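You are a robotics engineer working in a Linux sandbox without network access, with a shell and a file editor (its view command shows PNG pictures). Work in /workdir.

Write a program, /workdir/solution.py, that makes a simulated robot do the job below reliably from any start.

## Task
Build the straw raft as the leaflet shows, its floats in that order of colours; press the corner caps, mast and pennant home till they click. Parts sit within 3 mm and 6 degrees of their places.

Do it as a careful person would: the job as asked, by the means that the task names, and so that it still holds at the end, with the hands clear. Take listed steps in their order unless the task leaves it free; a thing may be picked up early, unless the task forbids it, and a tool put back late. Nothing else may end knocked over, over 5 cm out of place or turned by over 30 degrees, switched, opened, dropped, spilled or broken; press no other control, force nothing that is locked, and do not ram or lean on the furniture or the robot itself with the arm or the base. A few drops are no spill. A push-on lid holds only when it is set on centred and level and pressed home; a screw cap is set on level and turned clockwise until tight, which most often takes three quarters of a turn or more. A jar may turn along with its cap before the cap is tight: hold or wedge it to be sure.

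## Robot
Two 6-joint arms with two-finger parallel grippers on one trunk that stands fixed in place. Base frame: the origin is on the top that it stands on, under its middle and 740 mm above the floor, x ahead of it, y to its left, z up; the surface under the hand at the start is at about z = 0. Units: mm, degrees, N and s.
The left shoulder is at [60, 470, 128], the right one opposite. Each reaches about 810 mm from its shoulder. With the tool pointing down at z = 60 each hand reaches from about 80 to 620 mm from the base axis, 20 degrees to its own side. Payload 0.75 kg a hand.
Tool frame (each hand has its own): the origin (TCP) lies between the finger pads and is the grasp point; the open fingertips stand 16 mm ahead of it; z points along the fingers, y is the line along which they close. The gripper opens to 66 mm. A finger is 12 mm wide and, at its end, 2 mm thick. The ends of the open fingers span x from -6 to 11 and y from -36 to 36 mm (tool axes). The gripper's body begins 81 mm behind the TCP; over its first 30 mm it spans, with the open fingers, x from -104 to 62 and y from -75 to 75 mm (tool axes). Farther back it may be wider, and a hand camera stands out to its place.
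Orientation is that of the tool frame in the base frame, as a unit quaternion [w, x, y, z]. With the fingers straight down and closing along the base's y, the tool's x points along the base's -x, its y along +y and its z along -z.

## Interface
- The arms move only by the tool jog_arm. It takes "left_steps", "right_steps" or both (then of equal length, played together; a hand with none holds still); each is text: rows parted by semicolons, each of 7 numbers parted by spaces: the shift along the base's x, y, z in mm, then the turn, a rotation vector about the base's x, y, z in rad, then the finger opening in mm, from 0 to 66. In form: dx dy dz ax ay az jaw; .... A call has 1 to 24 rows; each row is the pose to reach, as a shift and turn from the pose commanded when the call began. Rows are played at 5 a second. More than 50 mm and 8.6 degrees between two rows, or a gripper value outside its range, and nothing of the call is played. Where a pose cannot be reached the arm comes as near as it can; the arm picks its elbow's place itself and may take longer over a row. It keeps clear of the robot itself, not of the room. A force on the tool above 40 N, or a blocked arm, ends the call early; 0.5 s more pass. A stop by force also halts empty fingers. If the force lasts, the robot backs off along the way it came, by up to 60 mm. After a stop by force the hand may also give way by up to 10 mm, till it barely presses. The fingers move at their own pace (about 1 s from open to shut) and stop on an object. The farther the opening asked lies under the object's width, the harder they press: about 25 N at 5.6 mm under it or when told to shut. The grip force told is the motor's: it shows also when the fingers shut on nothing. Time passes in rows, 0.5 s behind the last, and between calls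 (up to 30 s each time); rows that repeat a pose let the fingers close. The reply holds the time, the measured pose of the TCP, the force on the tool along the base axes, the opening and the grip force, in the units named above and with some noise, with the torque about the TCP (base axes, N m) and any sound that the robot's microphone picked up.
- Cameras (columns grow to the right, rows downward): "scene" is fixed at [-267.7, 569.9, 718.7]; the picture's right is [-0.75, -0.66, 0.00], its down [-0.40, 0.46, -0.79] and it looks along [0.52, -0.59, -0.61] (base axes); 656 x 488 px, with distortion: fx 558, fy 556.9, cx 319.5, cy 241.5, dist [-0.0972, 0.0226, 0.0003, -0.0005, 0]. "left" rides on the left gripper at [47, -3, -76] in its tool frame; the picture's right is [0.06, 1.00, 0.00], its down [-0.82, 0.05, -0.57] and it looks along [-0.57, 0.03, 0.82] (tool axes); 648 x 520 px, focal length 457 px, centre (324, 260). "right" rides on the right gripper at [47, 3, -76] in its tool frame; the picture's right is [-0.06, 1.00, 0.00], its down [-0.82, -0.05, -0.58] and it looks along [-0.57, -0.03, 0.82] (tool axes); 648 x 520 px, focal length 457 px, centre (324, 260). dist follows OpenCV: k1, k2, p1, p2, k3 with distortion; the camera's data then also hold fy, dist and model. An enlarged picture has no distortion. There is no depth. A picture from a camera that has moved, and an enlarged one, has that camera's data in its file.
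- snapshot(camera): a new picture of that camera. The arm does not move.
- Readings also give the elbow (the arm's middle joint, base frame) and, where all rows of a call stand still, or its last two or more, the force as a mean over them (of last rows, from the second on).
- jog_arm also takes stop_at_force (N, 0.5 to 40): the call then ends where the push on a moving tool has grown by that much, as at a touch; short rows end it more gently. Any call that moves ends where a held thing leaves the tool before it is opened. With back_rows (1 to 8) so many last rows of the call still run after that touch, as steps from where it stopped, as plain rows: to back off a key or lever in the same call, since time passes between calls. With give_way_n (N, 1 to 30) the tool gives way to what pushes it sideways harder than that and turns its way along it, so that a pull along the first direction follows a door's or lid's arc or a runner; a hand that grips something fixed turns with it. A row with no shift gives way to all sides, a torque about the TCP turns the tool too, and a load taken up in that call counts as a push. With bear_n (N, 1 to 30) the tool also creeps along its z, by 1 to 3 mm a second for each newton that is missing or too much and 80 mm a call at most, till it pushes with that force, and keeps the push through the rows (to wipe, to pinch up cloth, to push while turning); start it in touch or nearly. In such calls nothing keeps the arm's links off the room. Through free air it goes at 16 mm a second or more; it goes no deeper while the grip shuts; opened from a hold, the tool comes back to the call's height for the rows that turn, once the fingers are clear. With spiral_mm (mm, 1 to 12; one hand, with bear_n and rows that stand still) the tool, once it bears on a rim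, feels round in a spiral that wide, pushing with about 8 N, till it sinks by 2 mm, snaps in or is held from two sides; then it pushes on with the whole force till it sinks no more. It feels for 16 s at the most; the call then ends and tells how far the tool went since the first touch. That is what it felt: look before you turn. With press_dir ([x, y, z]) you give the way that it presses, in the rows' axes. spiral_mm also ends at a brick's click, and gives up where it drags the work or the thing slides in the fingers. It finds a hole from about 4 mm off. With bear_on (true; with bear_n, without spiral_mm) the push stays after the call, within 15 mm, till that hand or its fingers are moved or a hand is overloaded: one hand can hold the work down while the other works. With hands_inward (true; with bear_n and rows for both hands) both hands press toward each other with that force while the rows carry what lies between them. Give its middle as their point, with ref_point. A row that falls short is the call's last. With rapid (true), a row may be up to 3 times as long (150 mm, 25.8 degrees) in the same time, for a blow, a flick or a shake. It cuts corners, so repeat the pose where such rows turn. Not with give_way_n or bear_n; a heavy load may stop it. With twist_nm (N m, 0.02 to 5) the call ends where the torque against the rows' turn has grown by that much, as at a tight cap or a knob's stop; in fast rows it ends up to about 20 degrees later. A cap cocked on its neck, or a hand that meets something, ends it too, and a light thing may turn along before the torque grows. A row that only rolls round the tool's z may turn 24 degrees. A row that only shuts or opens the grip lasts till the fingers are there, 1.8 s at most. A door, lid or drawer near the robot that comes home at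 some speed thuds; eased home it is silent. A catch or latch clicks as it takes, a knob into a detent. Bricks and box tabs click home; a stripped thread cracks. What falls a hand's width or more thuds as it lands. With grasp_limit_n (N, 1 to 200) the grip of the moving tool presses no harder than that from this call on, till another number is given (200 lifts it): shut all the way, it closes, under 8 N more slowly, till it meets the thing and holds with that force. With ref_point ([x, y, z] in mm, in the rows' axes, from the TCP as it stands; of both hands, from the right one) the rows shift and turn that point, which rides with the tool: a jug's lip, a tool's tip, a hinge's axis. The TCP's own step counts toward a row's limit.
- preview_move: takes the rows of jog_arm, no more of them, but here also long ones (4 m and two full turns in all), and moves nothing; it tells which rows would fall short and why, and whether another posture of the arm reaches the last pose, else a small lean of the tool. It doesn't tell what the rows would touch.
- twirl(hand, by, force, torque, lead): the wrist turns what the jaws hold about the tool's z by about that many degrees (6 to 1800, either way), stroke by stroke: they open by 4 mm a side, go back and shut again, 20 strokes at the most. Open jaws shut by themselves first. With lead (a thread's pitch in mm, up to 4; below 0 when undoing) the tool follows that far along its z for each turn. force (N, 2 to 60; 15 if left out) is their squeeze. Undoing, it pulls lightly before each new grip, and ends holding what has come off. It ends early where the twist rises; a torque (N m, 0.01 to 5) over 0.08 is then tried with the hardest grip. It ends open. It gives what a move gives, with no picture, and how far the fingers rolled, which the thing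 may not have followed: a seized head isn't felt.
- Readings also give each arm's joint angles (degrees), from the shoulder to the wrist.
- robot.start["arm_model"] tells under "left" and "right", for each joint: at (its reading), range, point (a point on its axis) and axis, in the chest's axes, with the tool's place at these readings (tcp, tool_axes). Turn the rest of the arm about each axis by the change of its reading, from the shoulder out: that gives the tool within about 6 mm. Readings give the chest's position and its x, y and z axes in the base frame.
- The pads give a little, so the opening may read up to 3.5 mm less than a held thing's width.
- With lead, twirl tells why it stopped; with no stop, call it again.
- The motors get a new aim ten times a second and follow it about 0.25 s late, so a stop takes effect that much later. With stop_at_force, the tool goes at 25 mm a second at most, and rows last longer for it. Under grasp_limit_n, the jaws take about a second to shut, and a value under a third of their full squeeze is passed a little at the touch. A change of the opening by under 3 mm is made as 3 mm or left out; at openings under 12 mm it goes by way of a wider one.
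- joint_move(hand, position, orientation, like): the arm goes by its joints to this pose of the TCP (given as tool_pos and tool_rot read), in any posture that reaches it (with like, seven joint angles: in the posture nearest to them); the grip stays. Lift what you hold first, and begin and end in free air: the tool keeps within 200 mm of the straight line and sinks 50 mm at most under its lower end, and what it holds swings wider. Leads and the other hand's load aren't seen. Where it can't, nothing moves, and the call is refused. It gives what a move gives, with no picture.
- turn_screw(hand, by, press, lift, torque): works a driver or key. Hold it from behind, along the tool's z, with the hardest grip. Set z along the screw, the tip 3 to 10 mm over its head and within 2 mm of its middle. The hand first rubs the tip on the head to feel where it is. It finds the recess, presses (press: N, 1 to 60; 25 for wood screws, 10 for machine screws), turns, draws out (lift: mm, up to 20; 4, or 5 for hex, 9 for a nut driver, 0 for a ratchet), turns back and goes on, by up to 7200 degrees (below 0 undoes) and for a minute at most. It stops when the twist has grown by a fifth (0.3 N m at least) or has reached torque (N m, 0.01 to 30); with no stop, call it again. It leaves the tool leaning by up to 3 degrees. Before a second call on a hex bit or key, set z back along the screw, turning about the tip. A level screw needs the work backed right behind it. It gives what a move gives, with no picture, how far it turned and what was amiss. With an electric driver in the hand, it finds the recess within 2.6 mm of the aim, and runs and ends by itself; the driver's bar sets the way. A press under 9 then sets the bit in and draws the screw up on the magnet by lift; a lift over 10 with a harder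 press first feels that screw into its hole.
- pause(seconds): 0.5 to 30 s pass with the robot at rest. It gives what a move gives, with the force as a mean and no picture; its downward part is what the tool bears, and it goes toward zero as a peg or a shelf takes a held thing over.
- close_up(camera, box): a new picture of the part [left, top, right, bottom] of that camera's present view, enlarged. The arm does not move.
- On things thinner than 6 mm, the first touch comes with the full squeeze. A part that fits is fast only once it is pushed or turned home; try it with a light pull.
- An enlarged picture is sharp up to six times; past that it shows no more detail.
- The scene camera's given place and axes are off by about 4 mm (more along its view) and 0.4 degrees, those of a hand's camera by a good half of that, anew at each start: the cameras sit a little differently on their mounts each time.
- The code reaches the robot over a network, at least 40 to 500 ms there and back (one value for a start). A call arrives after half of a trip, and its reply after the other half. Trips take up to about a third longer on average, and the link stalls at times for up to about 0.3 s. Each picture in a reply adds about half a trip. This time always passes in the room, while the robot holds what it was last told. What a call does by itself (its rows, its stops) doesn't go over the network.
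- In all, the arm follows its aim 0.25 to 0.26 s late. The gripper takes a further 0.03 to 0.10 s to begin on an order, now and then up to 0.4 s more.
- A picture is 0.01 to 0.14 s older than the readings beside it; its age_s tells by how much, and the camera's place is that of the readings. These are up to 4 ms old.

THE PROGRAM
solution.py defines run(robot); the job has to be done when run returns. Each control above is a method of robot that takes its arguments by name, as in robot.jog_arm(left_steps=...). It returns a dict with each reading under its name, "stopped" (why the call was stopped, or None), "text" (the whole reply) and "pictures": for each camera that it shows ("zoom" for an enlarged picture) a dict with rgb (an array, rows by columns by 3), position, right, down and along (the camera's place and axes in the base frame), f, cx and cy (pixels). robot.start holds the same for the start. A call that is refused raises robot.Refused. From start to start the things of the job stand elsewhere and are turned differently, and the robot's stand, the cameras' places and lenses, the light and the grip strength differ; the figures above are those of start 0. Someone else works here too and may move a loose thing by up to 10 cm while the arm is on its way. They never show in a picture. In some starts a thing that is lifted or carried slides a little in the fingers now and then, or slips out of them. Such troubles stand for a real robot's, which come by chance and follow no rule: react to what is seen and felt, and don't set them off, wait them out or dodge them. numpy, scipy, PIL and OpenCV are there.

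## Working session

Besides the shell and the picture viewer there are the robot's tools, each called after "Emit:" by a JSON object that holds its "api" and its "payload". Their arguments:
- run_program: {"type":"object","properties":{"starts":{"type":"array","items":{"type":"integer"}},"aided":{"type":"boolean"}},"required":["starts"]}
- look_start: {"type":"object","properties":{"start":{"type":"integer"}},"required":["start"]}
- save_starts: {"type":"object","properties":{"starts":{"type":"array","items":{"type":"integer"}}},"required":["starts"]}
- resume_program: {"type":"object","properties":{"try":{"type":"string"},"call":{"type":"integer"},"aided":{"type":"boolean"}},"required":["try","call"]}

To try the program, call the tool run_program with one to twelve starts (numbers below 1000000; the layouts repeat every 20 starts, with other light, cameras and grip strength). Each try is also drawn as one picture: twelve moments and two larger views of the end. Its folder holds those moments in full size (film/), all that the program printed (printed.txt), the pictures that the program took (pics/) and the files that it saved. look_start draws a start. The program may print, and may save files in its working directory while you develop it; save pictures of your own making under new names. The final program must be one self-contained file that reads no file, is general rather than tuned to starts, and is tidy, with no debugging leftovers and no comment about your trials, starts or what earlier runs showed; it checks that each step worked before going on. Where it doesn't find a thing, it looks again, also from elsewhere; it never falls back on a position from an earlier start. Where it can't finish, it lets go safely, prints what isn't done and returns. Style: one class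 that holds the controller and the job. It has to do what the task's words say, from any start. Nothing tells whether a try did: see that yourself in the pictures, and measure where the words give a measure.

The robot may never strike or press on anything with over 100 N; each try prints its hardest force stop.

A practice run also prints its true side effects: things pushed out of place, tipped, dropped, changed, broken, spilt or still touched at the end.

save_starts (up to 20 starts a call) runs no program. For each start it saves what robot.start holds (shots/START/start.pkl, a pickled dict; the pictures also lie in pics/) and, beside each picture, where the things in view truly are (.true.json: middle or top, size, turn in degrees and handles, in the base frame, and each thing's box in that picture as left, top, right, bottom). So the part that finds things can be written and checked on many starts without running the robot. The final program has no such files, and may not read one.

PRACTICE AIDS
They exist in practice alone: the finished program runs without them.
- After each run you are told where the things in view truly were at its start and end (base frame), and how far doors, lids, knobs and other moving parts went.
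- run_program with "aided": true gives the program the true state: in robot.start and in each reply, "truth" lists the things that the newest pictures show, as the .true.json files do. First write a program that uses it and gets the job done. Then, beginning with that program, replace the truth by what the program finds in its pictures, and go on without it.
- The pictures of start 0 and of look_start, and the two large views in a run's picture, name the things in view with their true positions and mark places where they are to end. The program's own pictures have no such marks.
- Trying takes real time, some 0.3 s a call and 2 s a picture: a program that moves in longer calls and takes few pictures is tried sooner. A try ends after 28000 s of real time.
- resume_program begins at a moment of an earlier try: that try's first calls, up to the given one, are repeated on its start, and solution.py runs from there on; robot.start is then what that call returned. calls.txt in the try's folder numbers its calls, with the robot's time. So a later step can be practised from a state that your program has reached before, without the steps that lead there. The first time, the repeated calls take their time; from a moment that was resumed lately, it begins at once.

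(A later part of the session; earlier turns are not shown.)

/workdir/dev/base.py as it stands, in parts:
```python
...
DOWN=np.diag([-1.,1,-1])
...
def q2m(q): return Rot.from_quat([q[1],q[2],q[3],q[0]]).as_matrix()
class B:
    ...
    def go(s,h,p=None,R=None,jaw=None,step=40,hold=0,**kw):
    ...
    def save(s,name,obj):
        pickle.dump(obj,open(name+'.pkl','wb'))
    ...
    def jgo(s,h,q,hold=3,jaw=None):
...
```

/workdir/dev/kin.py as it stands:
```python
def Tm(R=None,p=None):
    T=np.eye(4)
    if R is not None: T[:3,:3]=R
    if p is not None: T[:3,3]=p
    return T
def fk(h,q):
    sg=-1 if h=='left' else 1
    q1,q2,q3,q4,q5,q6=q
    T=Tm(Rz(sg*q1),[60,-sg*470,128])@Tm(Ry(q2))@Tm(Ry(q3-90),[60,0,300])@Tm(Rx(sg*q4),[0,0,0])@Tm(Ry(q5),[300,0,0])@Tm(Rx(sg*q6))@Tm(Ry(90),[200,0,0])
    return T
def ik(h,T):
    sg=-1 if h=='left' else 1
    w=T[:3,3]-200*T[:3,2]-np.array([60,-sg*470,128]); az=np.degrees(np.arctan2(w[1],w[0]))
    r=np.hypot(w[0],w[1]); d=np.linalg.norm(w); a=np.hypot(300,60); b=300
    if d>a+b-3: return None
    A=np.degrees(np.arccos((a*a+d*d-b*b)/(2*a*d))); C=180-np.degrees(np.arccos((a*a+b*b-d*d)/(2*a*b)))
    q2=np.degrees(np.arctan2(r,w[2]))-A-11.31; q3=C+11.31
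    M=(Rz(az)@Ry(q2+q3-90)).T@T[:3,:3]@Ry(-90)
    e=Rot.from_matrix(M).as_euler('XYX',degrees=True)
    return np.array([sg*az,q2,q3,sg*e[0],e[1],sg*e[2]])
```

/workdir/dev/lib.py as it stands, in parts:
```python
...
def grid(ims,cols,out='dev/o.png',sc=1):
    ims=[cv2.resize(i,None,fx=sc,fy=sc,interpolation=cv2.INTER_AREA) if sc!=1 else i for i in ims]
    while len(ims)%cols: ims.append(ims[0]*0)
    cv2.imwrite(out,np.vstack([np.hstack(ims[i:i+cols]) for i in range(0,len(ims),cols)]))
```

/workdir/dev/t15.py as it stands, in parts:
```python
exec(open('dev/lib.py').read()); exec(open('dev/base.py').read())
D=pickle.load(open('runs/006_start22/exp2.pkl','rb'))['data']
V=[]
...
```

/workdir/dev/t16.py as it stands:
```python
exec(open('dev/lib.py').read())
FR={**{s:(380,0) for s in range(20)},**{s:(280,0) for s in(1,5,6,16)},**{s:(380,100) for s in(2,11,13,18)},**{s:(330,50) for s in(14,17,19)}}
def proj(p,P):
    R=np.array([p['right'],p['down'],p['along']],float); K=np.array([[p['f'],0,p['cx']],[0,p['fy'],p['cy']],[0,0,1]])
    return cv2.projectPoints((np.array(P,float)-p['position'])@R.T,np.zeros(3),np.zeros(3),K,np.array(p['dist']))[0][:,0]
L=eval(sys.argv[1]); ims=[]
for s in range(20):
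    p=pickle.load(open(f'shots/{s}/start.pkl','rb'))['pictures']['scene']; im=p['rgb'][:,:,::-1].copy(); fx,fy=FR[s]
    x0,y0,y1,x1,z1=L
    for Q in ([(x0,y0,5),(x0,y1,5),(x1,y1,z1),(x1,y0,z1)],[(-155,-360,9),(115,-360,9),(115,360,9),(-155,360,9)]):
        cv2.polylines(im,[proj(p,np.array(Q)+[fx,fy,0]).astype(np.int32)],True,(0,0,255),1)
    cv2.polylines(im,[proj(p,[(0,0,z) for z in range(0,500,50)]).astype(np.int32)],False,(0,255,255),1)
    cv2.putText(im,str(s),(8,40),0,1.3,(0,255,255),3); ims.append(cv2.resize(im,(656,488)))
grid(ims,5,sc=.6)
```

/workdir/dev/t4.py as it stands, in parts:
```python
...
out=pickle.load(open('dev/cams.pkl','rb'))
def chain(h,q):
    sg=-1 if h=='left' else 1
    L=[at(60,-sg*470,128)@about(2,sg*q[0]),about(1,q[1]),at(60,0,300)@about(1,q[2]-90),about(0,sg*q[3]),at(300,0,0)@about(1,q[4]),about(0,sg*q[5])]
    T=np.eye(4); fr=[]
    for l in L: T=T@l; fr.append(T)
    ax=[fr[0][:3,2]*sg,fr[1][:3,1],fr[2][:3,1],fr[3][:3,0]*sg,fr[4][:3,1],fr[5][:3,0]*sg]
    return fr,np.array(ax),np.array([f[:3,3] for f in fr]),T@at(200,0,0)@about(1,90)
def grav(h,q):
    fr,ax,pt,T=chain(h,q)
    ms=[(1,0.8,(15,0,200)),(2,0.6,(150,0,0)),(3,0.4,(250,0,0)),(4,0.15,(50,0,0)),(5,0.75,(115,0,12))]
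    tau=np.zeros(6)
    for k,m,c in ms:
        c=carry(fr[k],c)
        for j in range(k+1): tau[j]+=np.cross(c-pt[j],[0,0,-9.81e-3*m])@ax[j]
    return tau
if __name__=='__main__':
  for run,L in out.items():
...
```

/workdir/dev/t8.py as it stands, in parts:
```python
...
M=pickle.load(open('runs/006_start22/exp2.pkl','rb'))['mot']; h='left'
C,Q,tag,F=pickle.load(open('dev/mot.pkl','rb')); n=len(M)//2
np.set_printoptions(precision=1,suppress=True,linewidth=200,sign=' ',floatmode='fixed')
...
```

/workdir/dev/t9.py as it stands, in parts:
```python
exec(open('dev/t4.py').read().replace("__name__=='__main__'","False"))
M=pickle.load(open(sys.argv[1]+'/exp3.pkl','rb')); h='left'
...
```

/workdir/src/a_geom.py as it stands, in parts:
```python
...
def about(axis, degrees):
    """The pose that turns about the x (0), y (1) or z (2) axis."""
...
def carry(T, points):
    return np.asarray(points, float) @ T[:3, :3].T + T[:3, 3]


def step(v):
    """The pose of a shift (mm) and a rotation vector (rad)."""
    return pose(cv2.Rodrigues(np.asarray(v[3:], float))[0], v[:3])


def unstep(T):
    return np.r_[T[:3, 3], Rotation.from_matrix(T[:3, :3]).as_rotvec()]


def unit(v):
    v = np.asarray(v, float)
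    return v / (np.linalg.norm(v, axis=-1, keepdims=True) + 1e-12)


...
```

View /workdir/dev/o.png

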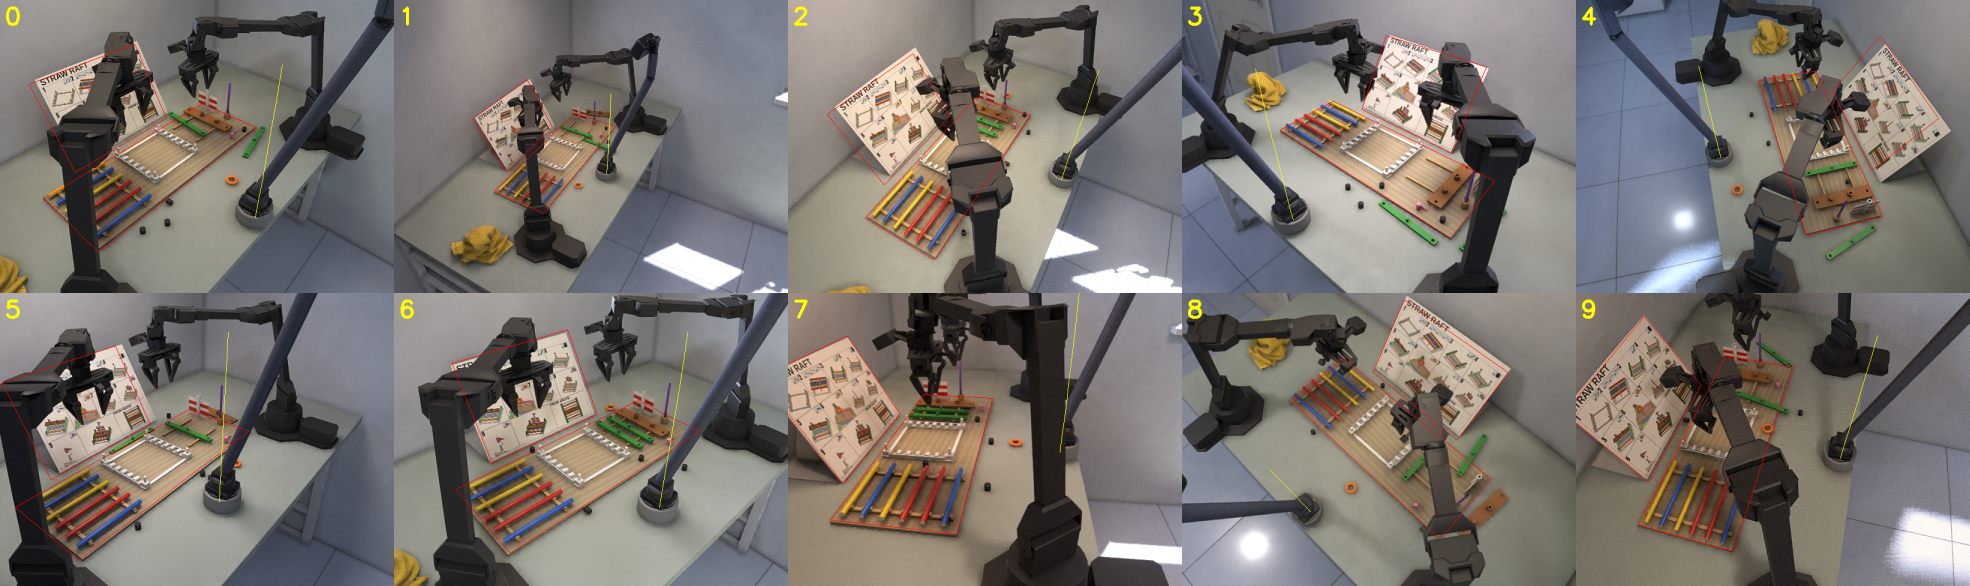

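View /workdir/dev/o2.png

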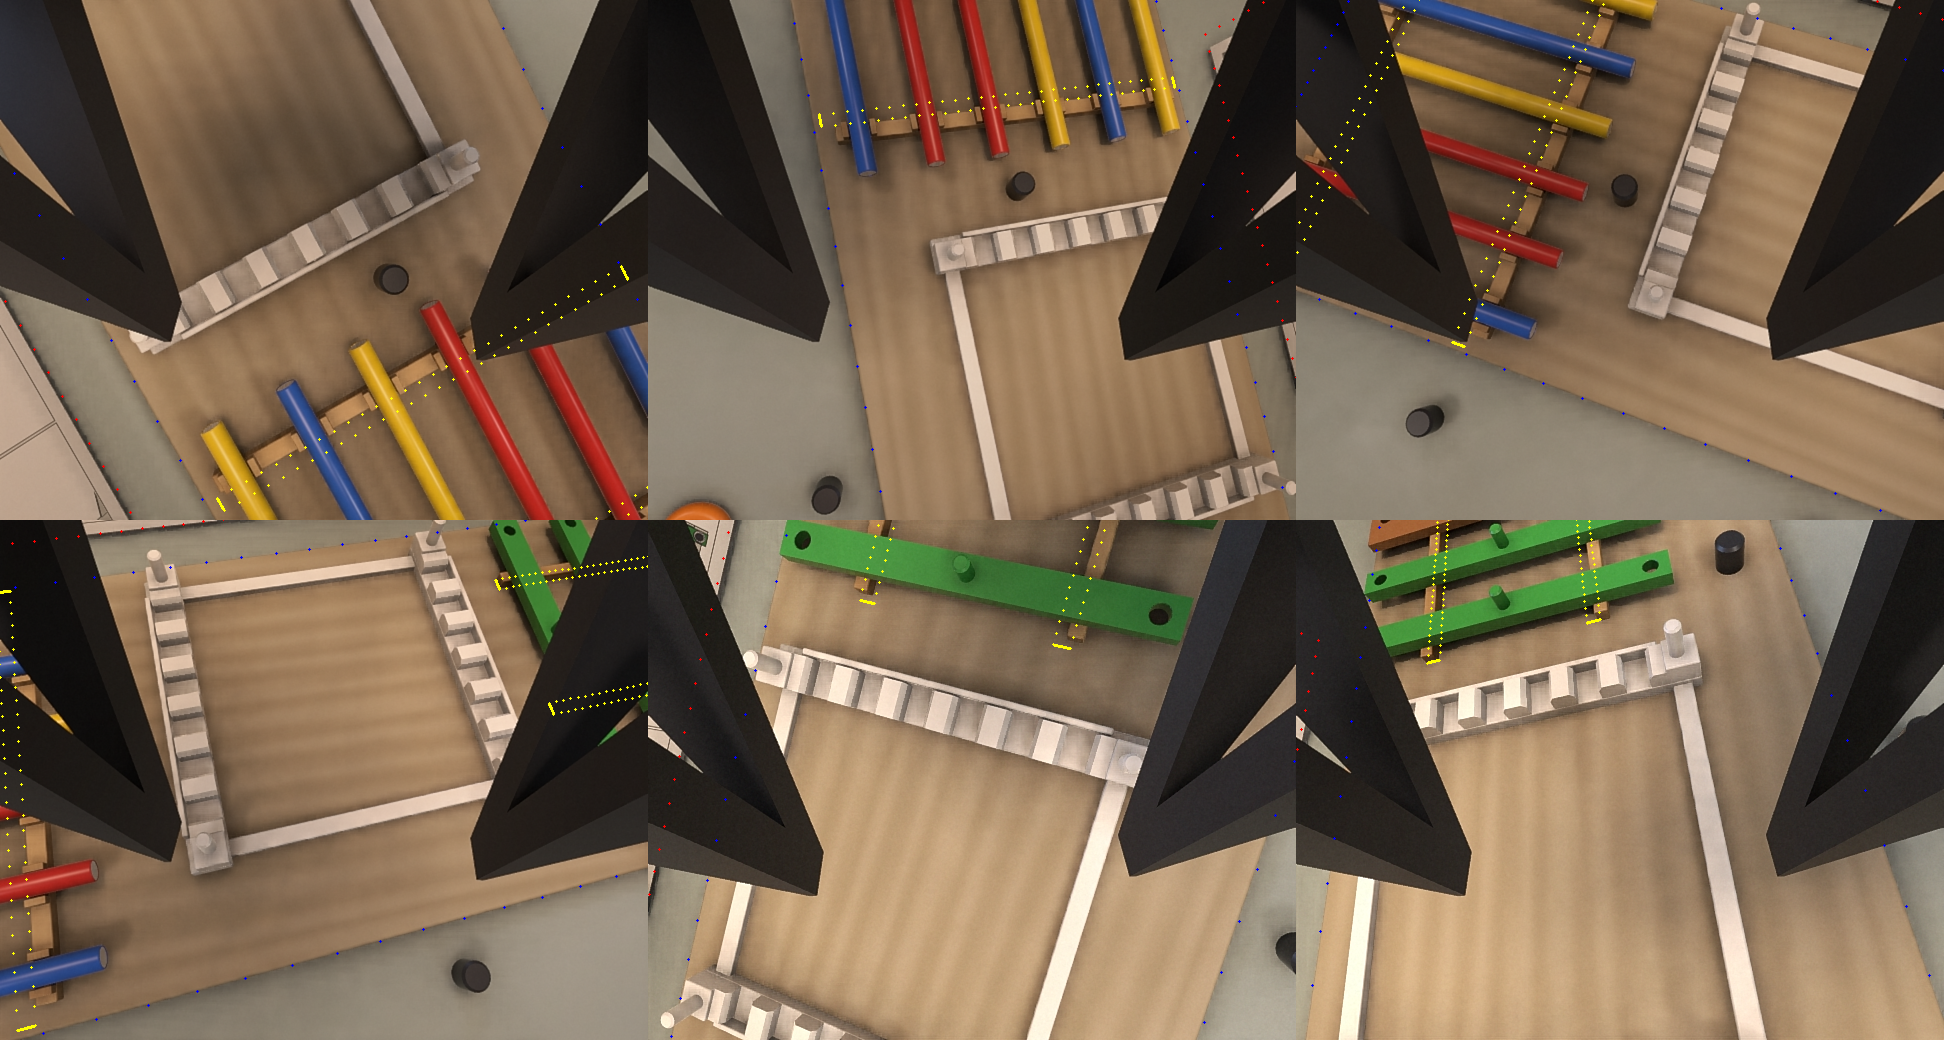

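```bash
cd /workdir && cat > dev/t17.py <<'E'
exec(open('dev/t16.py').read().split("L=eval")[0])
S=[pickle.load(open(f'shots/{s}/start.pkl','rb'))['pictures']['scene'] for s in range(20)]
from scipy.optimize import differential_evolution
ims=[]
for s,p in enumerate(S):
    g=np.log(cv2.GaussianBlur(p['rgb'].astype(np.float32).mean(2),(0,0),1.0)+10)
    def quad(L): return carry(at(FR[s][0]+L[0],FR[s][1]+L[1],0)@about(2,L[2]),[(0,-210,5),(0,210,5),(149,210,266),(149,-210,266)])
    def score(L):
        Q=quad(L); c=Q.mean(0)
        t=np.linspace(0.02,.98,25)[:,None]; P=np.vstack([Q[i]+(Q[(i+1)%4]-Q[i])*t for i in range(4)]); n=np.repeat([unit(c-(Q[i]+Q[(i+1)%4])/2) for i in range(4)],25,0)
        f=lambda X:cv2.remap(g,proj(p,X).astype(np.float32)[None],None,cv2.INTER_LINEAR)[0]
        return -np.clip(f(P+5*n)-f(P-5*n),0,.3).mean()
    r=differential_evolution(score,[(110,200),(-70,70),(-10,10)],popsize=15,maxiter=40,seed=0); print(s,r.x,round(r.fun,2))
    im=p['rgb'][:,:,::-1].copy(); cv2.polylines(im,[proj(p,quad(r.x)).astype(np.int32)],True,(0,0,255),1); ims.append(cv2.resize(im,(656,488)))
grid(ims,5,sc=.6)
E
time python3 dev/t17.py; python3 - <<'E'
import json,glob
names=set()
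for f in glob.glob('/workdir/shots/*/pics/*.true.json'):
    for t in json.load(open(f))['things']:
        if not any(k in t['name'] for k in('float','cap','bar','deck','ring','sail','mast','pennant')): names.add((t['name'],tuple(t['size']),tuple(t['centre'])))
print(sorted(names))
E
```

```text
0 [177.19 -11.77  -0.11] -0.2
1 [150.99   9.35  -1.7 ] -0.23
2 [170.86 -26.86   1.79] -0.25
3 [160.98  28.5   -3.13] -0.21
4 [156.37 -24.62   1.83] -0.27
5 [161.83 -19.93   1.24] -0.22
6 [158.22  26.59   0.46] -0.21
7 [154.42  13.59   0.3 ] -0.25
8 [169.9   34.25  -1.05] -0.27
9 [161.99  11.34   0.15] -0.27
10 [156.89  -2.57  -0.28] -0.28
11 [177.15  -2.36   1.02] -0.25
12 [153.31 -15.31  -1.53] -0.22
13 [181.95   6.59   0.73] -0.27
14 [154.84  24.87   0.32] -0.19
15 [151.62  -2.49   2.73] -0.28
16 [144.39   0.73   0.34] -0.22
17 [163.02 -20.24  -4.52] -0.25
18 [142.21  26.2   -0.  ] -0.24
19 [147.09  -6.77   1.03] -0.24
[('straw raft board', (720.0, 270.0, 39.0), (360.0, 0.0, 20.0)), ('white raft frame', (208.0, 194.0, 40.0), (280.0, 0.0, 29.0)), ('white raft frame', (208.0, 194.0, 40.0), (380.0, 0.0, 29.0))]
real	0m3.588s
user	0m3.695s
sys	0m0.068s
```

```bash
cd /workdir
python3 dev/t4.py 2>&1 | grep -v "^   " ; cat > dev/t19.py <<'E'
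exec(open('dev/t4.py').read().replace("__name__=='__main__'","False"))
C,Q,tag,F=pickle.load(open('dev/mot.pkl','rb')); h='left'
tau=[];G=[]
for q,f in zip(Q,F):
    fr,ax,pt,T=chain(h,q); J=np.r_[np.cross(pt,ax).T,ax.T]
    tau.append(J.T@np.r_[f[:3],1000*f[3:]+np.cross(T[:3,3],f[:3])]/1000); G.append(grav(h,q))
tau=np.array(tau); E=C-Q; n=len(C)//2; G=np.array(G)
for sl in(slice(0,n),slice(n,None)):
  print('q',C[sl][0],'grav',G[sl][0])
  for j in range(6):
    k,b=np.polyfit(tau[sl,j],E[sl,j],1); print(j,'deg/Nm %.2f'%k,'K Nm/rad %.0f'%(57.3/k),'e0 %.2f'%b,'res %.3f'%np.std(E[sl,j]-k*tau[sl,j]-b),'e range',np.percentile(E[sl,j],[5,95]),'tau range',np.percentile(tau[sl,j],[5,95]))
p=pickle.load(open('runs/006_start22/exp2.pkl','rb'))['data'][0]; print({k:v for k,v in p['pic'].items() if k!='rgb'}); print(p['read'])
E
python3 dev/t19.py; cat runs/007_start4/printed.txt | head -60
```

```text
start7 left 0 rms [0.46 0.48 0.49 0.04 0.04 0.05]
start7 left 1 rms [0.44 0.43 0.28 0.05 0.05 0.06]
start7 left 2 rms [0.44 0.43 0.28 0.05 0.05 0.06]
start7 left 3 rms [0.42 0.43 0.26 0.04 0.05 0.06]
start7 left 4 rms [0.16 0.17 0.14 0.03 0.03 0.02]
start7 left 5 rms [0.16 0.17 0.13 0.03 0.03 0.02]
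start7 right 0 rms [1.8  1.75 1.24 0.16 0.16 0.14]
start7 right 1 rms [1.68 1.61 0.76 0.17 0.18 0.12]
start7 right 2 rms [1.69 1.6  0.75 0.17 0.17 0.12]
start7 right 3 rms [1.68 1.54 0.77 0.17 0.17 0.13]
start7 right 4 rms [0.23 0.24 0.23 0.03 0.05 0.03]
start7 right 5 rms [0.23 0.25 0.21 0.03 0.05 0.03]
start22 left 0 rms [0.23 0.28 0.36 0.07 0.06 0.05]
start22 left 1 rms [0.22 0.26 0.32 0.06 0.06 0.05]
start22 left 2 rms [0.22 0.26 0.31 0.06 0.06 0.05]
start22 left 3 rms [0.22 0.27 0.3  0.06 0.06 0.05]
start22 left 4 rms [0.12 0.09 0.09 0.02 0.02 0.01]
start22 left 5 rms [0.12 0.08 0.09 0.02 0.02 0.01]
start22 right 0 rms [1.17 1.23 0.84 0.15 0.14 0.08]
start22 right 1 rms [1.1  1.16 0.55 0.16 0.15 0.08]
start22 right 2 rms [1.1  1.16 0.54 0.16 0.15 0.08]
start22 right 3 rms [1.1  1.15 0.54 0.15 0.15 0.08]
start22 right 4 rms [0.17 0.13 0.13 0.02 0.02 0.01]
start22 right 5 rms [0.16 0.12 0.13 0.02 0.02 0.01]
q [57.03 17.68 84.95  0.   77.37 57.03] grav [ 0.    7.8   4.44  0.07  0.03 -0.  ]
0 deg/Nm -0.23 K Nm/rad -249 e0 0.08 res 0.208 e range [-0.2   0.49] tau range [-0.4   0.36]
1 deg/Nm -0.20 K Nm/rad -288 e0 -0.70 res 0.444 e range [-1.52 -0.1 ] tau range [-1.37  1.97]
2 deg/Nm -0.10 K Nm/rad -600 e0 0.62 res 0.245 e range [0.17 1.16] tau range [-3.55  3.41]
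3 deg/Nm -0.50 K Nm/rad -115 e0 0.01 res 0.178 e range [-0.28  0.35] tau range [-0.18  0.26]
4 deg/Nm -0.09 K Nm/rad -645 e0 -1.10 res 0.217 e range [-1.56 -0.7 ] tau range [-2.79  2.19]
5 deg/Nm -4.90 K Nm/rad -12 e0 0.37 res 0.260 e range [-0.05  0.87] tau range [-0.05  0.04]
q [ 48.72  42.31  43.76  -0.    93.93 -41.28] grav [ 0.   10.36  4.55 -0.06  0.05  0.  ]
0 deg/Nm -0.23 K Nm/rad -250 e0 0.06 res 0.191 e range [-0.25  0.37] tau range [-0.34  0.49]
1 deg/Nm -0.09 K Nm/rad -630 e0 -1.78 res 0.503 e range [-2.65 -1.  ] tau range [-2.2   2.89]
2 deg/Nm -0.01 K Nm/rad -5140 e0 1.91 res 0.521 e range [1.13 2.84] tau range [-4.44  4.52]
3 deg/Nm -0.64 K Nm/rad -89 e0 -0.11 res 0.173 e range [-0.45  0.19] tau range [-0.16  0.22]
4 deg/Nm -0.07 K Nm/rad -773 e0 -1.74 res 0.312 e range [-2.25 -1.17] tau range [-4.    3.72]
5 deg/Nm -5.59 K Nm/rad -10 e0 0.29 res 0.241 e range [-0.09  0.81] tau range [-0.04  0.03]
{'position': array([ 253.2, -167.6,  222.2]), 'right': array([ 0.06,  1.  , -0.  ]), 'down': array([ 0.82, -0.05,  0.57]), 'along': array([ 0.57, -0.03, -0.82]), 'f': 456.7, 'cx': 324.0, 'cy': 260.0, 'age_s': 0.053}
{'stopped': None, 'text': "t: 8.8\nleft_tool_pos: [252.5, 297.5, 262.0]\nleft_tool_rot: [-0.005, 0.003, 1.0, 0.006]\nleft_force: [3.9, -4.7, 2.3]\nleft_mean force: [4.77, -4.83, 2.61]\nleft_torque: [-0.09, -0.13, 0.05]\nleft_gripper_width: 66.0\nleft_grip_force: 0.1\nleft_joint angles: [41.9, -18.1, 0.0, 102.4, 0.0, 96.7, 41.6]\nleft_elbow: [33.1, 494.9, 431.9]\nright_tool_pos: [299.3, -169.8, 146.1]\nright_tool_rot: [-0.003, -0.002, 1.0, -0.001]\nright_force: [1.1, 1.7, 4.8]\nright_mean force: [0.43, 1.11, 4.18]\nright_torque: [-0.19, 0.16, -0.01]\nright_gripper_width: 66.0\nright_grip_force: 0.0\nright_joint angles: [51.3, 6.6, 0.0, 97.5, 0.2, 76.1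, 51.0]\nright_elbow: [119.0, -397.1, 419.0]\nright joints allow a turn about the tool's z of: [120.0, -220.0]\nchest position: [-0.1, -0.0, 128.0]\nchest axes: [[1.0, 0.0, 0.0], [0.0, 1.0, 0.0], [0.0, 0.0, 1.0]]", 't': 8.8, 'left_tool_pos': [252.5, 297.5, 262.0], 'left_tool_rot': [-0.005, 0.003, 1.0, 0.006], 'left_force': [3.9, -4.7, 2.3], 'left_mean force': [4.77, -4.83, 2.61], 'left_torque': [-0.09, -0.13, 0.05], 'left_gripper_width': 66.0, 'left_grip_force': 0.1, 'left_joint angles': [41.9, -18.1, 0.0, 102.4, 0.0, 96.7, 41.6], 'left_elbow': [33.1, 494.9, 431.9], 'right_tool_pos': [299.3, -169.8, 146.1], 'right_tool_rot': [-0.003, -0.002, 1.0, -0.001], 'right_force': [1.1, 1.7, 4.8], 'right_mean force': [0.43, 1.11, 4.18], 'right_torque': [-0.19, 0.16, -0.01], 'right_gripper_width': 66.0, 'right_grip_force': 0.0, 'right_joint angles': [51.3, 6.6, 0.0, 97.5, 0.2, 76.1, 51.0], 'right_elbow': [119.0, -397.1, 419.0], "right joints allow a turn about the tool's z of": [120.0, -220.0], 'chest position': [-0.1, -0.0, 128.0], 'chest axes': [[1.0, 0.0, 0.0], [0.0, 1.0, 0.0], [0.0, 0.0, 1.0]]}
[377.8, 42.6, 39.4] [0.5, -0.5, 3.5]
70 [374.3, 71.8, 25.0] [9.9, -14.0, -1.9] None
76 [373.6, 76.0, 26.8] [9.1, -13.4, -0.5] None
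80 [373.3, 79.4, 27.9] [8.2, -13.0, -1.3] None
84 [373.0, 83.0, 28.6] [7.8, -12.7, 0.1] None
88 [372.8, 85.8, 29.3] [8.5, -12.7, -0.3] None
92 [372.5, 89.3, 30.1] [8.0, -12.4, 0.4] None
96 [372.3, 93.6, 30.4] [7.5, -12.0, 0.3] None
```

```bash
cd /workdir && cat runs/006_start22/pics/006_right.json; echo; python3 -c "
import pickle
p=pickle.load(open('runs/006_start22/exp2.pkl','rb'))['data'][0]; print({k:(v.tolist() if hasattr(v,'tolist') else v) for k,v in p['pic'].items() if k!='rgb'})
s=pickle.load(open('shots/3/start.pkl','rb')); print(s.keys()); print(s['arm_model']['left'])"; cat dev/exp3.py | tail -28; cat runs/008_start4/printed.txt; head -40 runs/007_start4/calls.txt | cut -c1-150
```

```text
{"position": [253.2, -167.6, 222.2], "right": [0.056, 0.9985, -0.0014], "down": [0.8203, -0.0453, 0.5701], "along": [0.5692, -0.0331, -0.8215], "f": 456.7, "cx": 324.0, "cy": 260.0, "age_s": 0.053}
{'position': [253.2, -167.6, 222.2], 'right': [0.056, 0.9985, -0.0014], 'down': [0.8203, -0.0453, 0.5701], 'along': [0.5692, -0.0331, -0.8215], 'f': 456.7, 'cx': 324.0, 'cy': 260.0, 'age_s': 0.053}
dict_keys(['stopped', 'text', 't', 'left_tool_pos', 'left_tool_rot', 'left_force', 'left_torque', 'left_gripper_width', 'left_grip_force', 'left_joint angles', 'left_elbow', 'right_tool_pos', 'right_tool_rot', 'right_force', 'right_torque', 'right_gripper_width', 'right_grip_force', 'right_joint angles', 'right_elbow', 'chest position', 'chest axes', 'pictures', 'arm_model'])
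{'at': [53.89, 26.57, 0.0, 53.71, 0.05, 100.77, 53.57], 'range': [[-175.0, 175.0], [-104.0, 70.0], [0.0, 0.0], [2.0, 178.0], [-175.0, 175.0], [-105.0, 126.0], [-175.0, 175.0]], 'point': [[60.0, 470.0, -48.0], [60.0, 470.0, 0.0], [60.0, 470.0, 0.0], [170.5, 318.6, 241.7], [286.7, 159.3, 275.5], [344.8, 79.7, 292.4], [343.6, 81.2, 187.6]], 'axis': [[0.0, 0.0, -1.0], [0.8079, 0.5894, 0.0], [0.0, 0.0, 0.0], [0.8079, 0.5894, 0.0], [-0.5809, 0.7963, -0.1688], [0.8079, 0.5893, -0.0009], [0.0115, -0.0142, 0.9998]], 'slides': [False, False, False, False, False, False, False], 'tcp': [342.5, 82.5, 92.6], 'tool_axes': [[-0.9999, 0.0048, 0.0107], [0.005, 0.9999, 0.0142], [-0.0107, 0.0142, -0.9998]]}
    def play(qs,tag,**kw):
        p0,R0,jaw=b.cmd[h]; Ts=[fk(h,q) for q in qs]
        rows=[list(T[:3,3]-p0)+list(Rot.from_matrix(T[:3,:3]@R0.T).as_rotvec())+[jaw] for T in Ts]
        b.last=robot.jog_arm(**{h+'_steps':'; '.join(' '.join(f'{v:.6f}' for v in r) for r in rows)},**kw)
        b.cmd[h]=[Ts[-1][:3,3],Ts[-1][:3,:3],jaw]; mot.append((qs[-1],rd(b.last),tag))
    b.jgo('right',ik('right',Tm(DOWN,[200,-250,260])))
    T0=Tm(DOWN,[360,40,90]); q0=ik(h,T0); b.jgo(h,q0); e=np.eye(6)
    for k in range(6): play([q0],'still')
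    for j,d,n in((0,.04,24),(2,.08,20),(5,.06,14)):
        for k in range(n): play([q0+e[j]*d*(k+1)],f'j{j+1}')
        play([q0],'back')
    up=lambda z,x=0,y=0: ik(h,Tm(DOWN,T0[:3,3]+[x,y,z]))
    for k in range(6):
        play([up(30,*rng.uniform(-10,10,2))]*2+[up(25)+e[0]*1.5]*2+[up(12)+e[0]*.7,q0,q0],'ilcfast')
    for k in range(5):
        play([up(30,*rng.uniform(-10,10,2))]*2+[up(25)+e[0]*1.5]*2+[up(25*s)+e[0]*1.5*s for s in np.linspace(.9,0,10)]+[q0],'ilcslow')
    amp=np.array([.6,1.4,-1.4,1,1,1])
    for k in range(6):
        play([up(*rng.uniform(-10,10,3))]*2+[q0+amp*(-1)**i*(1-i/12) for i in range(13)]+[q0],'dither')
    play([up(30)]*3,'up')
    for k in range(24): play([up(29-k*1.5)],'down')
    b.jgo(h,ik(h,Tm(DOWN,[380,40,80])),jaw=0)
    b.go(h,[380,40,34],hold=2); print(b.last['left_tool_pos'],b.last['left_force'])
    for y in (70,76,80,84,88,92,96):
        b.go(h,[380,y,34],step=4,stop_at_force=25); print(y,b.last['left_tool_pos'],b.last['left_force'],b.last['stopped'])
        if b.last['stopped']: break
    b.go(h,[380,60,120]); b.go(h,[300,200,220])
    b.save('exp3',mot)
y 0.1
   Fr 2.8 2.5 12.9 11.3 10.1 8.9 8.1 13.4 11.9 10.7 9.4 8.4 7.5 6.5 6.3 5.6 5.1 4.3 4.0 3.4 3.2 3.4 2.9 2.6 -8.5 -7.3 -11.9 -10.5
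   r -3.1 -3.0 -3.2 -3.4 -3.4 -3.4 -3.5 -3.9 -4.0 -4.1 -4.1 -4.2 -4.2 -4.2 -4.2 -4.2 -4.2 -4.1 -4.1 -4.1 -4.1 -4.1 -4.1 -4.1 -4.0 -3.9 -3.8 -3.7
   l -0.3 -0.3 -0.2 -0.2 -0.2 -0.2 -0.1 -0.4 -0.3 -0.2 -0.2 -0.2 -0.2 -0.2 -0.1 -0.1 -0.1 -0.3 -0.2 -0.2 -0.3 -0.3 -0.3 -0.3 -0.0 -0.1 -0.0 -0.2
   q3 2.0 2.0 2.0 2.1 2.1 2.2 2.2 2.3 2.4 2.4 2.5 2.5 2.5 2.5 2.5 2.6 2.6 2.6 2.6 2.6 2.6 2.6 2.6 2.6 2.5 2.5 2.4 2.3
   q5 -1.1 -1.1 -1.1 -1.1 -1.2 -1.2 -1.2 -1.2 -1.3 -1.3 -1.3 -1.3 -1.3 -1.3 -1.3 -1.3 -1.3 -1.3 -1.3 -1.4 -1.4 -1.4 -1.4 -1.4 -1.3 -1.3 -1.3 -1.2
   q6 0.1 0.1 0.1 0.1 0.1 0.1 0.1 0.1 0.1 0.1 0.1 0.1 0.1 0.1 0.1 0.1 0.1 0.1 0.1 0.1 0.1 0.1 0.1 0.1 0.1 0.1 0.1 0.1
pitch 0.04deg
   Fr 0.4 0.4 0.1 0.1 0.7 0.3 0.3 0.4 3.2 7.9 -16.6 -14.3 -12.6 -4.8 -6.5 -4.9 -4.6 -4.6 -4.1 -3.8 -3.6 1.3 0.7 0.6 0.4 0.2 -0.1 0.1
   r -3.4 -3.4 -3.3 -3.3 -3.3 -3.2 -3.2 -3.2 -3.2 -3.3 -3.0 -2.9 -2.9 -2.9 -2.9 -3.0 -3.0 -3.1 -2.9 -2.9 -2.9 -2.7 -3.0 -3.0 -3.0 -3.0 -3.0 -2.9
   l -0.1 -0.1 -0.1 -0.1 -0.1 -0.1 -0.1 -0.1 -0.1 -0.1 -0.7 -0.6 -0.6 -0.6 0.2 0.1 0.1 0.1 0.2 0.2 0.1 0.1 0.1 0.1 0.1 0.1 0.1 -0.1
   q3 1.8 1.8 1.8 1.8 1.8 1.8 1.8 1.8 1.8 1.8 1.2 1.1 1.1 1.1 1.0 1.0 1.0 1.0 1.0 1.0 1.0 1.0 1.0 1.1 1.1 1.1 1.1 1.1
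   q5 -0.8 -0.8 -0.8 -0.8 -0.8 -0.8 -0.9 -0.9 -0.9 -0.9 -0.2 -0.2 -0.2 -0.2 -0.1 -0.1 -0.1 -0.1 -0.1 -0.1 -0.1 -0.2 -0.2 -0.2 -0.2 -0.2 -0.3 -0.3
   q6 0.1 0.1 0.1 0.1 0.1 0.1 -0.0 -0.0 -0.0 -0.0 0.1 -0.0 -0.0 -0.0 -0.0 -0.0 -0.0 -0.0 -0.0 -0.0 -0.0 -0.0 -0.0 -0.0 -0.0 -0.0 -0.0 -0.0
yaw 0.1deg
   Fr 5.9 5.6 5.2 1.7 -3.5 -3.0 -2.8 -2.2 -1.7 -1.3 -11.4 -9.7 -8.5 -1.2 -0.9 -0.8 1.4 1.5 1.2 1.3
   r -3.1 -3.1 -3.1 -3.1 -3.3 -3.2 -3.2 -3.2 -3.2 -3.2 -3.5 -3.3 -2.9 -2.4 -2.4 -2.4 -2.5 -2.5 -2.6 -2.6
   l -0.4 -0.4 -0.4 -0.4 -0.5 -0.4 -0.5 -0.5 -0.4 -0.3 -0.4 -0.4 -0.5 0.3 0.3 0.3 0.2 0.2 0.1 0.1
   q3 1.9 1.9 1.9 1.9 1.6 1.6 1.5 1.5 1.5 1.5 1.4 1.4 1.3 1.5 1.5 1.5 1.5 1.5 1.5 1.5
   q5 -1.0 -1.1 -1.1 -1.1 -0.6 -0.6 -0.6 -0.6 -0.6 -0.6 -0.5 -0.4 -0.4 -0.8 -0.8 -0.8 -0.8 -0.8 -0.8 -0.8
   q6 0.3 0.3 0.3 0.3 0.6 0.6 0.6 0.6 0.6 0.6 1.0 1.0 1.0 1.5 1.5 1.5 1.8 1.8 1.8 1.8
tiny
   Fr 2.9 2.4 1.9 1.5 2.1 1.4 1.4 1.5 1.1 1.3 0.8 1.1
   r -3.3 -3.2 -3.2 -3.2 -3.2 -3.2 -3.1 -3.1 -3.1 -3.1 -3.1 -3.1
   l -0.6 -0.6 -0.6 -0.6 -0.6 -0.6 -0.6 -0.6 -0.6 -0.6 -0.6 -0.6
   q3 1.4 1.4 1.4 1.4 1.4 1.4 1.4 1.4 1.4 1.4 1.4 1.4
   q5 -0.4 -0.5 -0.5 -0.5 -0.5 -0.5 -0.5 -0.5 -0.5 -0.5 -0.5 -0.5
   q6 0.3 0.3 0.3 0.3 0.3 0.3 0.3 0.3 0.3 0.3 0.3 0.3
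1 3.0 s jog_arm
2 5.2 s jog_arm
3 6.0 s jog_arm
4 6.8 s jog_arm
5 7.7 s jog_arm
6 8.5 s jog_arm
7 9.3 s jog_arm
8 10.1 s jog_arm
9 10.9 s jog_arm
10 11.8 s jog_arm
11 12.6 s jog_arm
12 13.4 s jog_arm
13 14.3 s jog_arm
14 15.1 s jog_arm
15 15.9 s jog_arm
16 16.8 s jog_arm
17 17.7 s jog_arm
18 18.5 s jog_arm
19 19.3 s jog_arm
20 20.1 s jog_arm
21 20.9 s jog_arm
22 21.8 s jog_arm
23 22.6 s jog_arm
24 23.4 s jog_arm
25 24.2 s jog_arm
26 25.0 s jog_arm
27 25.8 s jog_arm
28 26.7 s jog_arm
29 27.5 s jog_arm
30 28.3 s jog_arm
31 29.1 s jog_arm
32 29.9 s jog_arm
33 30.8 s jog_arm
34 31.7 s jog_arm
35 32.5 s jog_arm
36 33.3 s jog_arm
37 34.1 s jog_arm
38 34.9 s jog_arm
39 35.8 s jog_arm
40 36.6 s jog_arm
```

```bash
cd /workdir && cat > dev/t20.py <<'E'
exec(open('dev/t4.py').read().replace("__name__=='__main__'","False"))
for run,L in out.items():
    for h in('left','right'):
        D=[d for d in L if d['h']==h]; S=at(60,470 if h=='left' else -470,128)
        for d in D: d['q']=np.array(d['read'][h+'_joint angles'])[[0,1,3,4,5,6]]; d['tau']=grav(h,d['q']); d['pre']=inv(chain(h,d['q'])[3])@d['told']
        def pred(x,d,mode):
            dq=x[:6]+x[18:24]*d['tau']*mode
            return S@step(np.r_[x[12:15],np.radians(x[15:18])])@inv(S)@chain(h,d['q']+dq)[3]@d['pre']@step(np.r_[x[6:9],np.radians(x[9:12])])
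        res=lambda x,mode:np.array([unstep(inv(d['true'])@pred(x,d,mode))*[1,1,1,57.3,57.3,57.3] for d in D])
        for mode in(0,1):
            x=least_squares(lambda x:np.r_[(res(x,mode)*[1,1,1,4,4,4]).ravel(),x*np.r_[[.1]*6,[.1]*3,[1]*3,[.03]*3,[.3]*3,[1]*6]],np.zeros(24),loss='soft_l1').x
            print(run[4:],h,mode,'rms',res(x,mode).std(0),'\n   off',x[:6],'cam',x[6:12],'base',x[12:18],'comp',x[18:])
E
python3 dev/t20.py
```

```text
start7 left 0 rms [0.17 0.16 0.17 0.03 0.03 0.02] 
   off [ 0.01 -0.23  0.01  0.34 -1.31  1.75] cam [-0.15 -1.08 -1.    0.26  0.05 -0.01] base [-3.09  0.77  0.3  -0.07  0.28 -0.  ] comp [0. 0. 0. 0. 0. 0.]
start7 left 1 rms [0.17 0.17 0.17 0.03 0.03 0.02] 
   off [ 0.01 -0.24 -0.11  0.35 -1.32  1.75] cam [-0.14 -1.03 -1.09  0.25  0.05 -0.01] base [-3.17  0.85  0.31 -0.02  0.31 -0.  ] comp [-0.   -0.    0.02 -0.06 -0.04 -0.03]
start7 right 0 rms [0.27 0.23 0.27 0.03 0.06 0.03] 
   off [-0.02 -0.23 -0.58  0.21 -1.96  1.28] cam [ 0.31  1.19  0.76 -0.03 -0.01  0.  ] base [-10.05  -1.62  -0.21  -0.14   0.56  -0.  ] comp [0. 0. 0. 0. 0. 0.]
start7 right 1 rms [0.24 0.24 0.24 0.03 0.06 0.03] 
   off [-0.03 -0.09 -0.43  0.23 -1.95  1.27] cam [ 0.3   1.22  0.7  -0.04 -0.01  0.  ] base [-10.17  -1.76  -0.09  -0.19   0.57  -0.  ] comp [-0.   -0.01 -0.04 -0.03 -0.07 -0.09]
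start22 left 0 rms [0.12 0.09 0.1  0.02 0.02 0.01] 
   off [-0.1   0.22  0.26  0.33 -0.11 -0.61] cam [-1.27  1.38 -0.71  0.03  0.07  0.07] base [ 0.62 -0.37  0.24 -0.01 -0.4   0.01] comp [0. 0. 0. 0. 0. 0.]
start22 left 1 rms [0.12 0.1  0.09 0.02 0.02 0.01] 
   off [-0.1   0.21  0.27  0.33 -0.1  -0.61] cam [-1.27  1.37 -0.71  0.03  0.07  0.07] base [ 0.63 -0.38  0.21 -0.   -0.4   0.01] comp [ 0.    0.   -0.   -0.01  0.01  0.03]
start22 right 0 rms [0.17 0.13 0.14 0.02 0.02 0.01] 
   off [-0.3  -0.15 -0.22  0.47 -2.2   1.98] cam [ 1.59  0.27 -1.66  0.05 -0.1  -0.07] base [-9.07  1.05  0.04  0.06  0.3  -0.03] comp [0. 0. 0. 0. 0. 0.]
start22 right 1 rms [0.17 0.13 0.14 0.02 0.02 0.01] 
   off [-0.3  -0.14 -0.15  0.47 -2.2   1.98] cam [ 1.6   0.22 -1.57  0.06 -0.09 -0.07] base [-9.    1.12  0.07  0.12  0.26 -0.03] comp [ 0.    0.   -0.01  0.07 -0.02 -0.01]
```

```bash
cd /workdir && cat > dev/exp5.py <<'E'
def run(robot):
    b=B(robot); h='left'; log=[]
    for k in('left','right'): b.cmd[k][1]=DOWN
    b.jgo('right',ik('right',Tm(DOWN,[200,-250,260])))
    def note(tag,q=None):
        r=b.last; T=Tm(q2m(r[h+'_tool_rot']),r[h+'_tool_pos']); log.append((tag,q,ik(h,T),r[h+'_force']+r[h+'_torque'],r['t'],r['stopped']))
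        print(tag,r['t'],r[h+'_tool_pos'],np.round(ik(h,T),2),r[h+'_force'],r['stopped'] or '')
    def play(q):
        p0,R0,jaw=b.cmd[h]; T=fk(h,q)
        b.last=robot.jog_arm(left_steps='; '.join([' '.join(f'{v:.6f}' for v in list(T[:3,3]-p0)+list(Rot.from_matrix(T[:3,:3]@R0.T).as_rotvec())+[0])]*2)); b.cmd[h]=[T[:3,3],T[:3,:3],0]
    for xy in([380,30],[130,330]):
        b.jgo(h,ik(h,Tm(DOWN,[*xy,120])),jaw=0); b.go(h,[*xy,55]); z=55; last=99
        while True:
            z-=3; b.go(h,[*xy,z]); now=b.last['left_tool_pos'][2]
            if now<34 and last-now<.7: break
            last=now
        q0=ik(h,Tm(DOWN,[*xy,z+3])); play(q0); note('touch',q0); e=np.eye(6); far=xy[0]>200
        for d in((1,2,3) if far else (.7,1.4)): q=q0+e[1]*d; play(q); note(f'sh{d}',q)
        q1=q
        for j,a in((2,1),(4,1.2),(0,.8),(3,1.5)):
            for s in(-1,1,0): q=q1+e[j]*s*a; play(q); note(f'j{j} {s}',q)
        play(q0); b.go(h,[*xy,120])
    b.jgo(h,ik(h,Tm(DOWN,[380,30,120]))); b.go(h,[380,30,50])
    for kw in(dict(bear_n=20),dict(bear_n=20,give_way_n=4)):
        note('before'); z0=b.last['left_tool_pos']
        for k in range(2):
            b.last=robot.jog_arm(left_steps='; '.join(['0 0 0 0 0 0 0']*15),**kw); note(str(kw))
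        print(b.last['text'][:400].split('left_tool_pos')[0],b.last['text'].split('chest axes')[1])
        b.last=robot.pause(seconds=1); note('pause')
        b.last=robot.jog_arm(left_steps='0 0 15 0 0 0 0; 0 0 30 0 0 0 0; 0 0 50 0 0 0 0'); note('up50')
        b.last=robot.jog_arm(left_steps=f"0 0 {50-b.last['left_tool_pos'][2]:.1f} 0 0 0 0")
    b.last=robot.jog_arm(left_steps='0 0 40 0 0 0 0; 0 0 80 0 0 0 0')
    b.save('exp5',log)
E
cat dev/base.py dev/kin.py dev/exp5.py > solution.py
```

```text
(no output)
```

Emit:
{"api": "run_program", "payload": {"starts": [4]}}

```text
start 4: the program ran to its end; ended at 107 s after 85 calls; force stops 1, the hardest at 45 N; side effects: none; picture: runs/009_start4/film.png
truly, at the start (base frame, mm): red float middle [295.0, 250.0, 23.0], turned -90.0 degrees; yellow float middle [381.0, 250.0, 23.0], turned -90.0 degrees; blue float middle [252.0, 250.0, 23.0], turned -90.0 degrees; blue float middle [424.0, 250.0, 23.0], turned -90.0 degrees; yellow float middle [467.0, 250.0, 23.0], turned -90.0 degrees; red float middle [338.0, 250.0, 23.0], turned -90.0 degrees; green clamp bar middle [385.0, -155.0, 27.0], turned -90.0 degrees; green clamp bar middle [364.0, -418.0, 10.0], turned -73.0 degrees; brown deck middle [385.0, -268.0, 28.0], turned 0.0 degrees; orange life ring middle [39.0, -154.0, 6.0], turned 60.0 degrees; striped sail middle [435.0, -330.0, 54.0], turned 0.0 degrees; black corner cap middle [190.0, 12.0, 9.0], turned 87.0 degrees; black corner cap middle [425.0, -216.0, 18.0], turned 27.0 degrees; black corner cap middle [155.0, 166.0, 9.0], turned -10.0 degrees; purple mast middle [340.0, -335.0, 84.0], turned -90.0 degrees; white raft frame middle [380.0, 0.0, 29.0], turned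 -90.0 degrees
truly, at the end (base frame, mm): red float middle [296.0, 250.0, 23.0], turned -90.0 degrees; yellow float middle [382.0, 250.0, 23.0], turned -90.0 degrees; blue float middle [253.0, 250.0, 23.0], turned -90.0 degrees; blue float middle [425.0, 250.0, 23.0], turned -90.0 degrees; yellow float middle [468.0, 250.0, 23.0], turned -90.0 degrees; red float middle [339.0, 250.0, 23.0], turned -90.0 degrees; green clamp bar middle [385.0, -155.0, 27.0], turned -90.0 degrees; green clamp bar middle [364.0, -418.0, 10.0], turned -73.0 degrees; brown deck middle [385.0, -268.0, 28.0], turned 0.0 degrees; orange life ring middle [39.0, -154.0, 6.0], turned 60.0 degrees; striped sail middle [435.0, -330.0, 54.0], turned 0.0 degrees; black corner cap middle [425.0, -216.0, 18.0], turned 27.0 degrees; black corner cap middle [155.0, 166.0, 9.0], turned -10.0 degrees; purple mast middle [340.0, -335.0, 84.0], turned -90.0 degrees; pink pennant middle [250.0, -255.0, 21.0], turned -90.0 degrees; white raft frame middle [380.0, 0.0, 29.0], turned -90.0 degrees
  1.5692e+02  1.0000e-02  4.5870e+01  6.3570e+01] [-1.5, 5.5, 5.3] 
j2 -1 62.3 [128.9, 330.5, 17.4] [ 6.3840e+01 -2.1570e+01  1.5645e+02 -1.4000e-01  4.5840e+01  6.3820e+01] [-0.6, 3.3, -2.0] 
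j2 1 63.3 [127.4, 333.2, 16.3] [ 63.96 -21.95 157.02  -0.2   45.75  64.11] [5.3, -7.8, 5.6] 
j2 0 64.3 [127.4, 333.3, 16.4] [ 6.381e+01 -2.195e+01  1.570e+02 -6.000e-02  4.583e+01  6.397e+01] [-0.8, 2.2, 0.8] 
j4 -1 65.5 [127.5, 333.4, 16.2] [ 6.3770e+01 -2.1920e+01  1.5703e+02 -7.0000e-02  4.5760e+01  6.3580e+01] [-4.9, 9.1, 21.1] 
j4 1 66.5 [126.1, 336.5, 16.7] [ 64.04 -21.97 156.95  -0.39  46.92  64.43] [1.1, 2.7, 0.9] 
j4 0 67.5 [126.1, 336.5, 16.6] [ 63.85 -21.99 157.    -0.2   46.84  63.65] [-3.8, 9.7, 20.6] 
j0 -1 68.5 [126.1, 336.6, 16.5] [ 63.37 -21.95 156.99   0.28  46.85  63.29] [-8.3, 8.5, 21.4] 
j0 1 69.5 [126.1, 336.2, 16.6] [ 64.36 -21.97 156.98  -0.67  46.79  64.6 ] [1.2, 8.2, 14.6] 
j0 0 70.5 [126.0, 336.3, 16.6] [ 64.38 -22.   157.    -0.67  46.8   64.61] [-2.0, 3.7, 13.3] 
j3 -1 71.5 [126.1, 336.4, 16.6] [ 64.21 -21.97 156.98  -0.55  46.84  63.57] [-7.3, 5.4, 14.0] 
j3 1 72.5 [126.1, 336.0, 16.6] [ 63.98 -22.02 157.01  -0.25  46.7   64.84] [1.3, 7.0, 13.3] 
j3 0 73.5 [126.1, 336.1, 16.6] [ 6.3710e+01 -2.1950e+01  1.5696e+02  1.0000e-02  4.6780e+01  6.3710e+01] [-1.7, 4.1, 11.8] 
before 84.2 [378.0, 30.4, 61.1] [5.411e+01 4.250e+01 5.662e+01 3.000e-02 8.104e+01 5.365e+01] [0.7, -1.1, 3.9] 
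{'bear_n': 20} 87.9 [380.3, 26.2, 24.1] [54.11 44.27 60.59  0.2  73.72 53.6 ] [-1.1, 0.8, 22.1] 
{'bear_n': 20} 91.5 [380.3, 26.2, 24.1] [54.12 44.14 60.84  0.17 73.44 53.62] [0.3, 0.2, 21.8] 
t: 91.5
 : [[1.0, 0.0, 0.0003], [0.0, 1.0, 0.0], [-0.0003, 0.0, 1.0]]
stops so far: 1, the hardest at 45 N
pause 93.1 [380.3, 26.2, 24.1] [54.12 44.14 60.84  0.17 73.44 53.62] [-0.9, 0.3, 22.2] 
up50 94.3 [376.3, 33.4, 39.0] [54.   44.2  57.8   0.21 79.86 53.62] [-0.8, -0.2, -4.1] 
before 95.1 [376.2, 33.3, 46.2] [54.02 44.21 56.39  0.19 81.67 53.65] [2.2, -4.3, -5.9] 
{'bear_n': 20, 'give_way_n': 4} 98.7 [380.6, 26.4, 24.0] [54.07 44.28 60.59  0.2  73.71 53.56] [-1.8, 0.9, 21.6] 
{'bear_n': 20, 'give_way_n': 4} 102.3 [380.7, 26.4, 24.0] [54.04 44.21 60.71  0.27 73.56 53.63] [-1.0, 0.4, 22.9] 
t: 102.3
 : [[1.0, 0.0, 0.0003], [0.0, 1.0, 0.0], [-0.0003, 0.0, 1.0]]
stops so far: 1, the hardest at 45 N
pause 103.9 [380.7, 26.4, 24.0] [54.04 44.21 60.71  0.27 73.56 53.63] [-0.4, -0.3, 22.8] 
up50 105.2 [376.7, 33.1, 39.5] [53.96 44.21 57.68  0.28 79.87 53.56] [-1.0, 1.4, -4.6]
```

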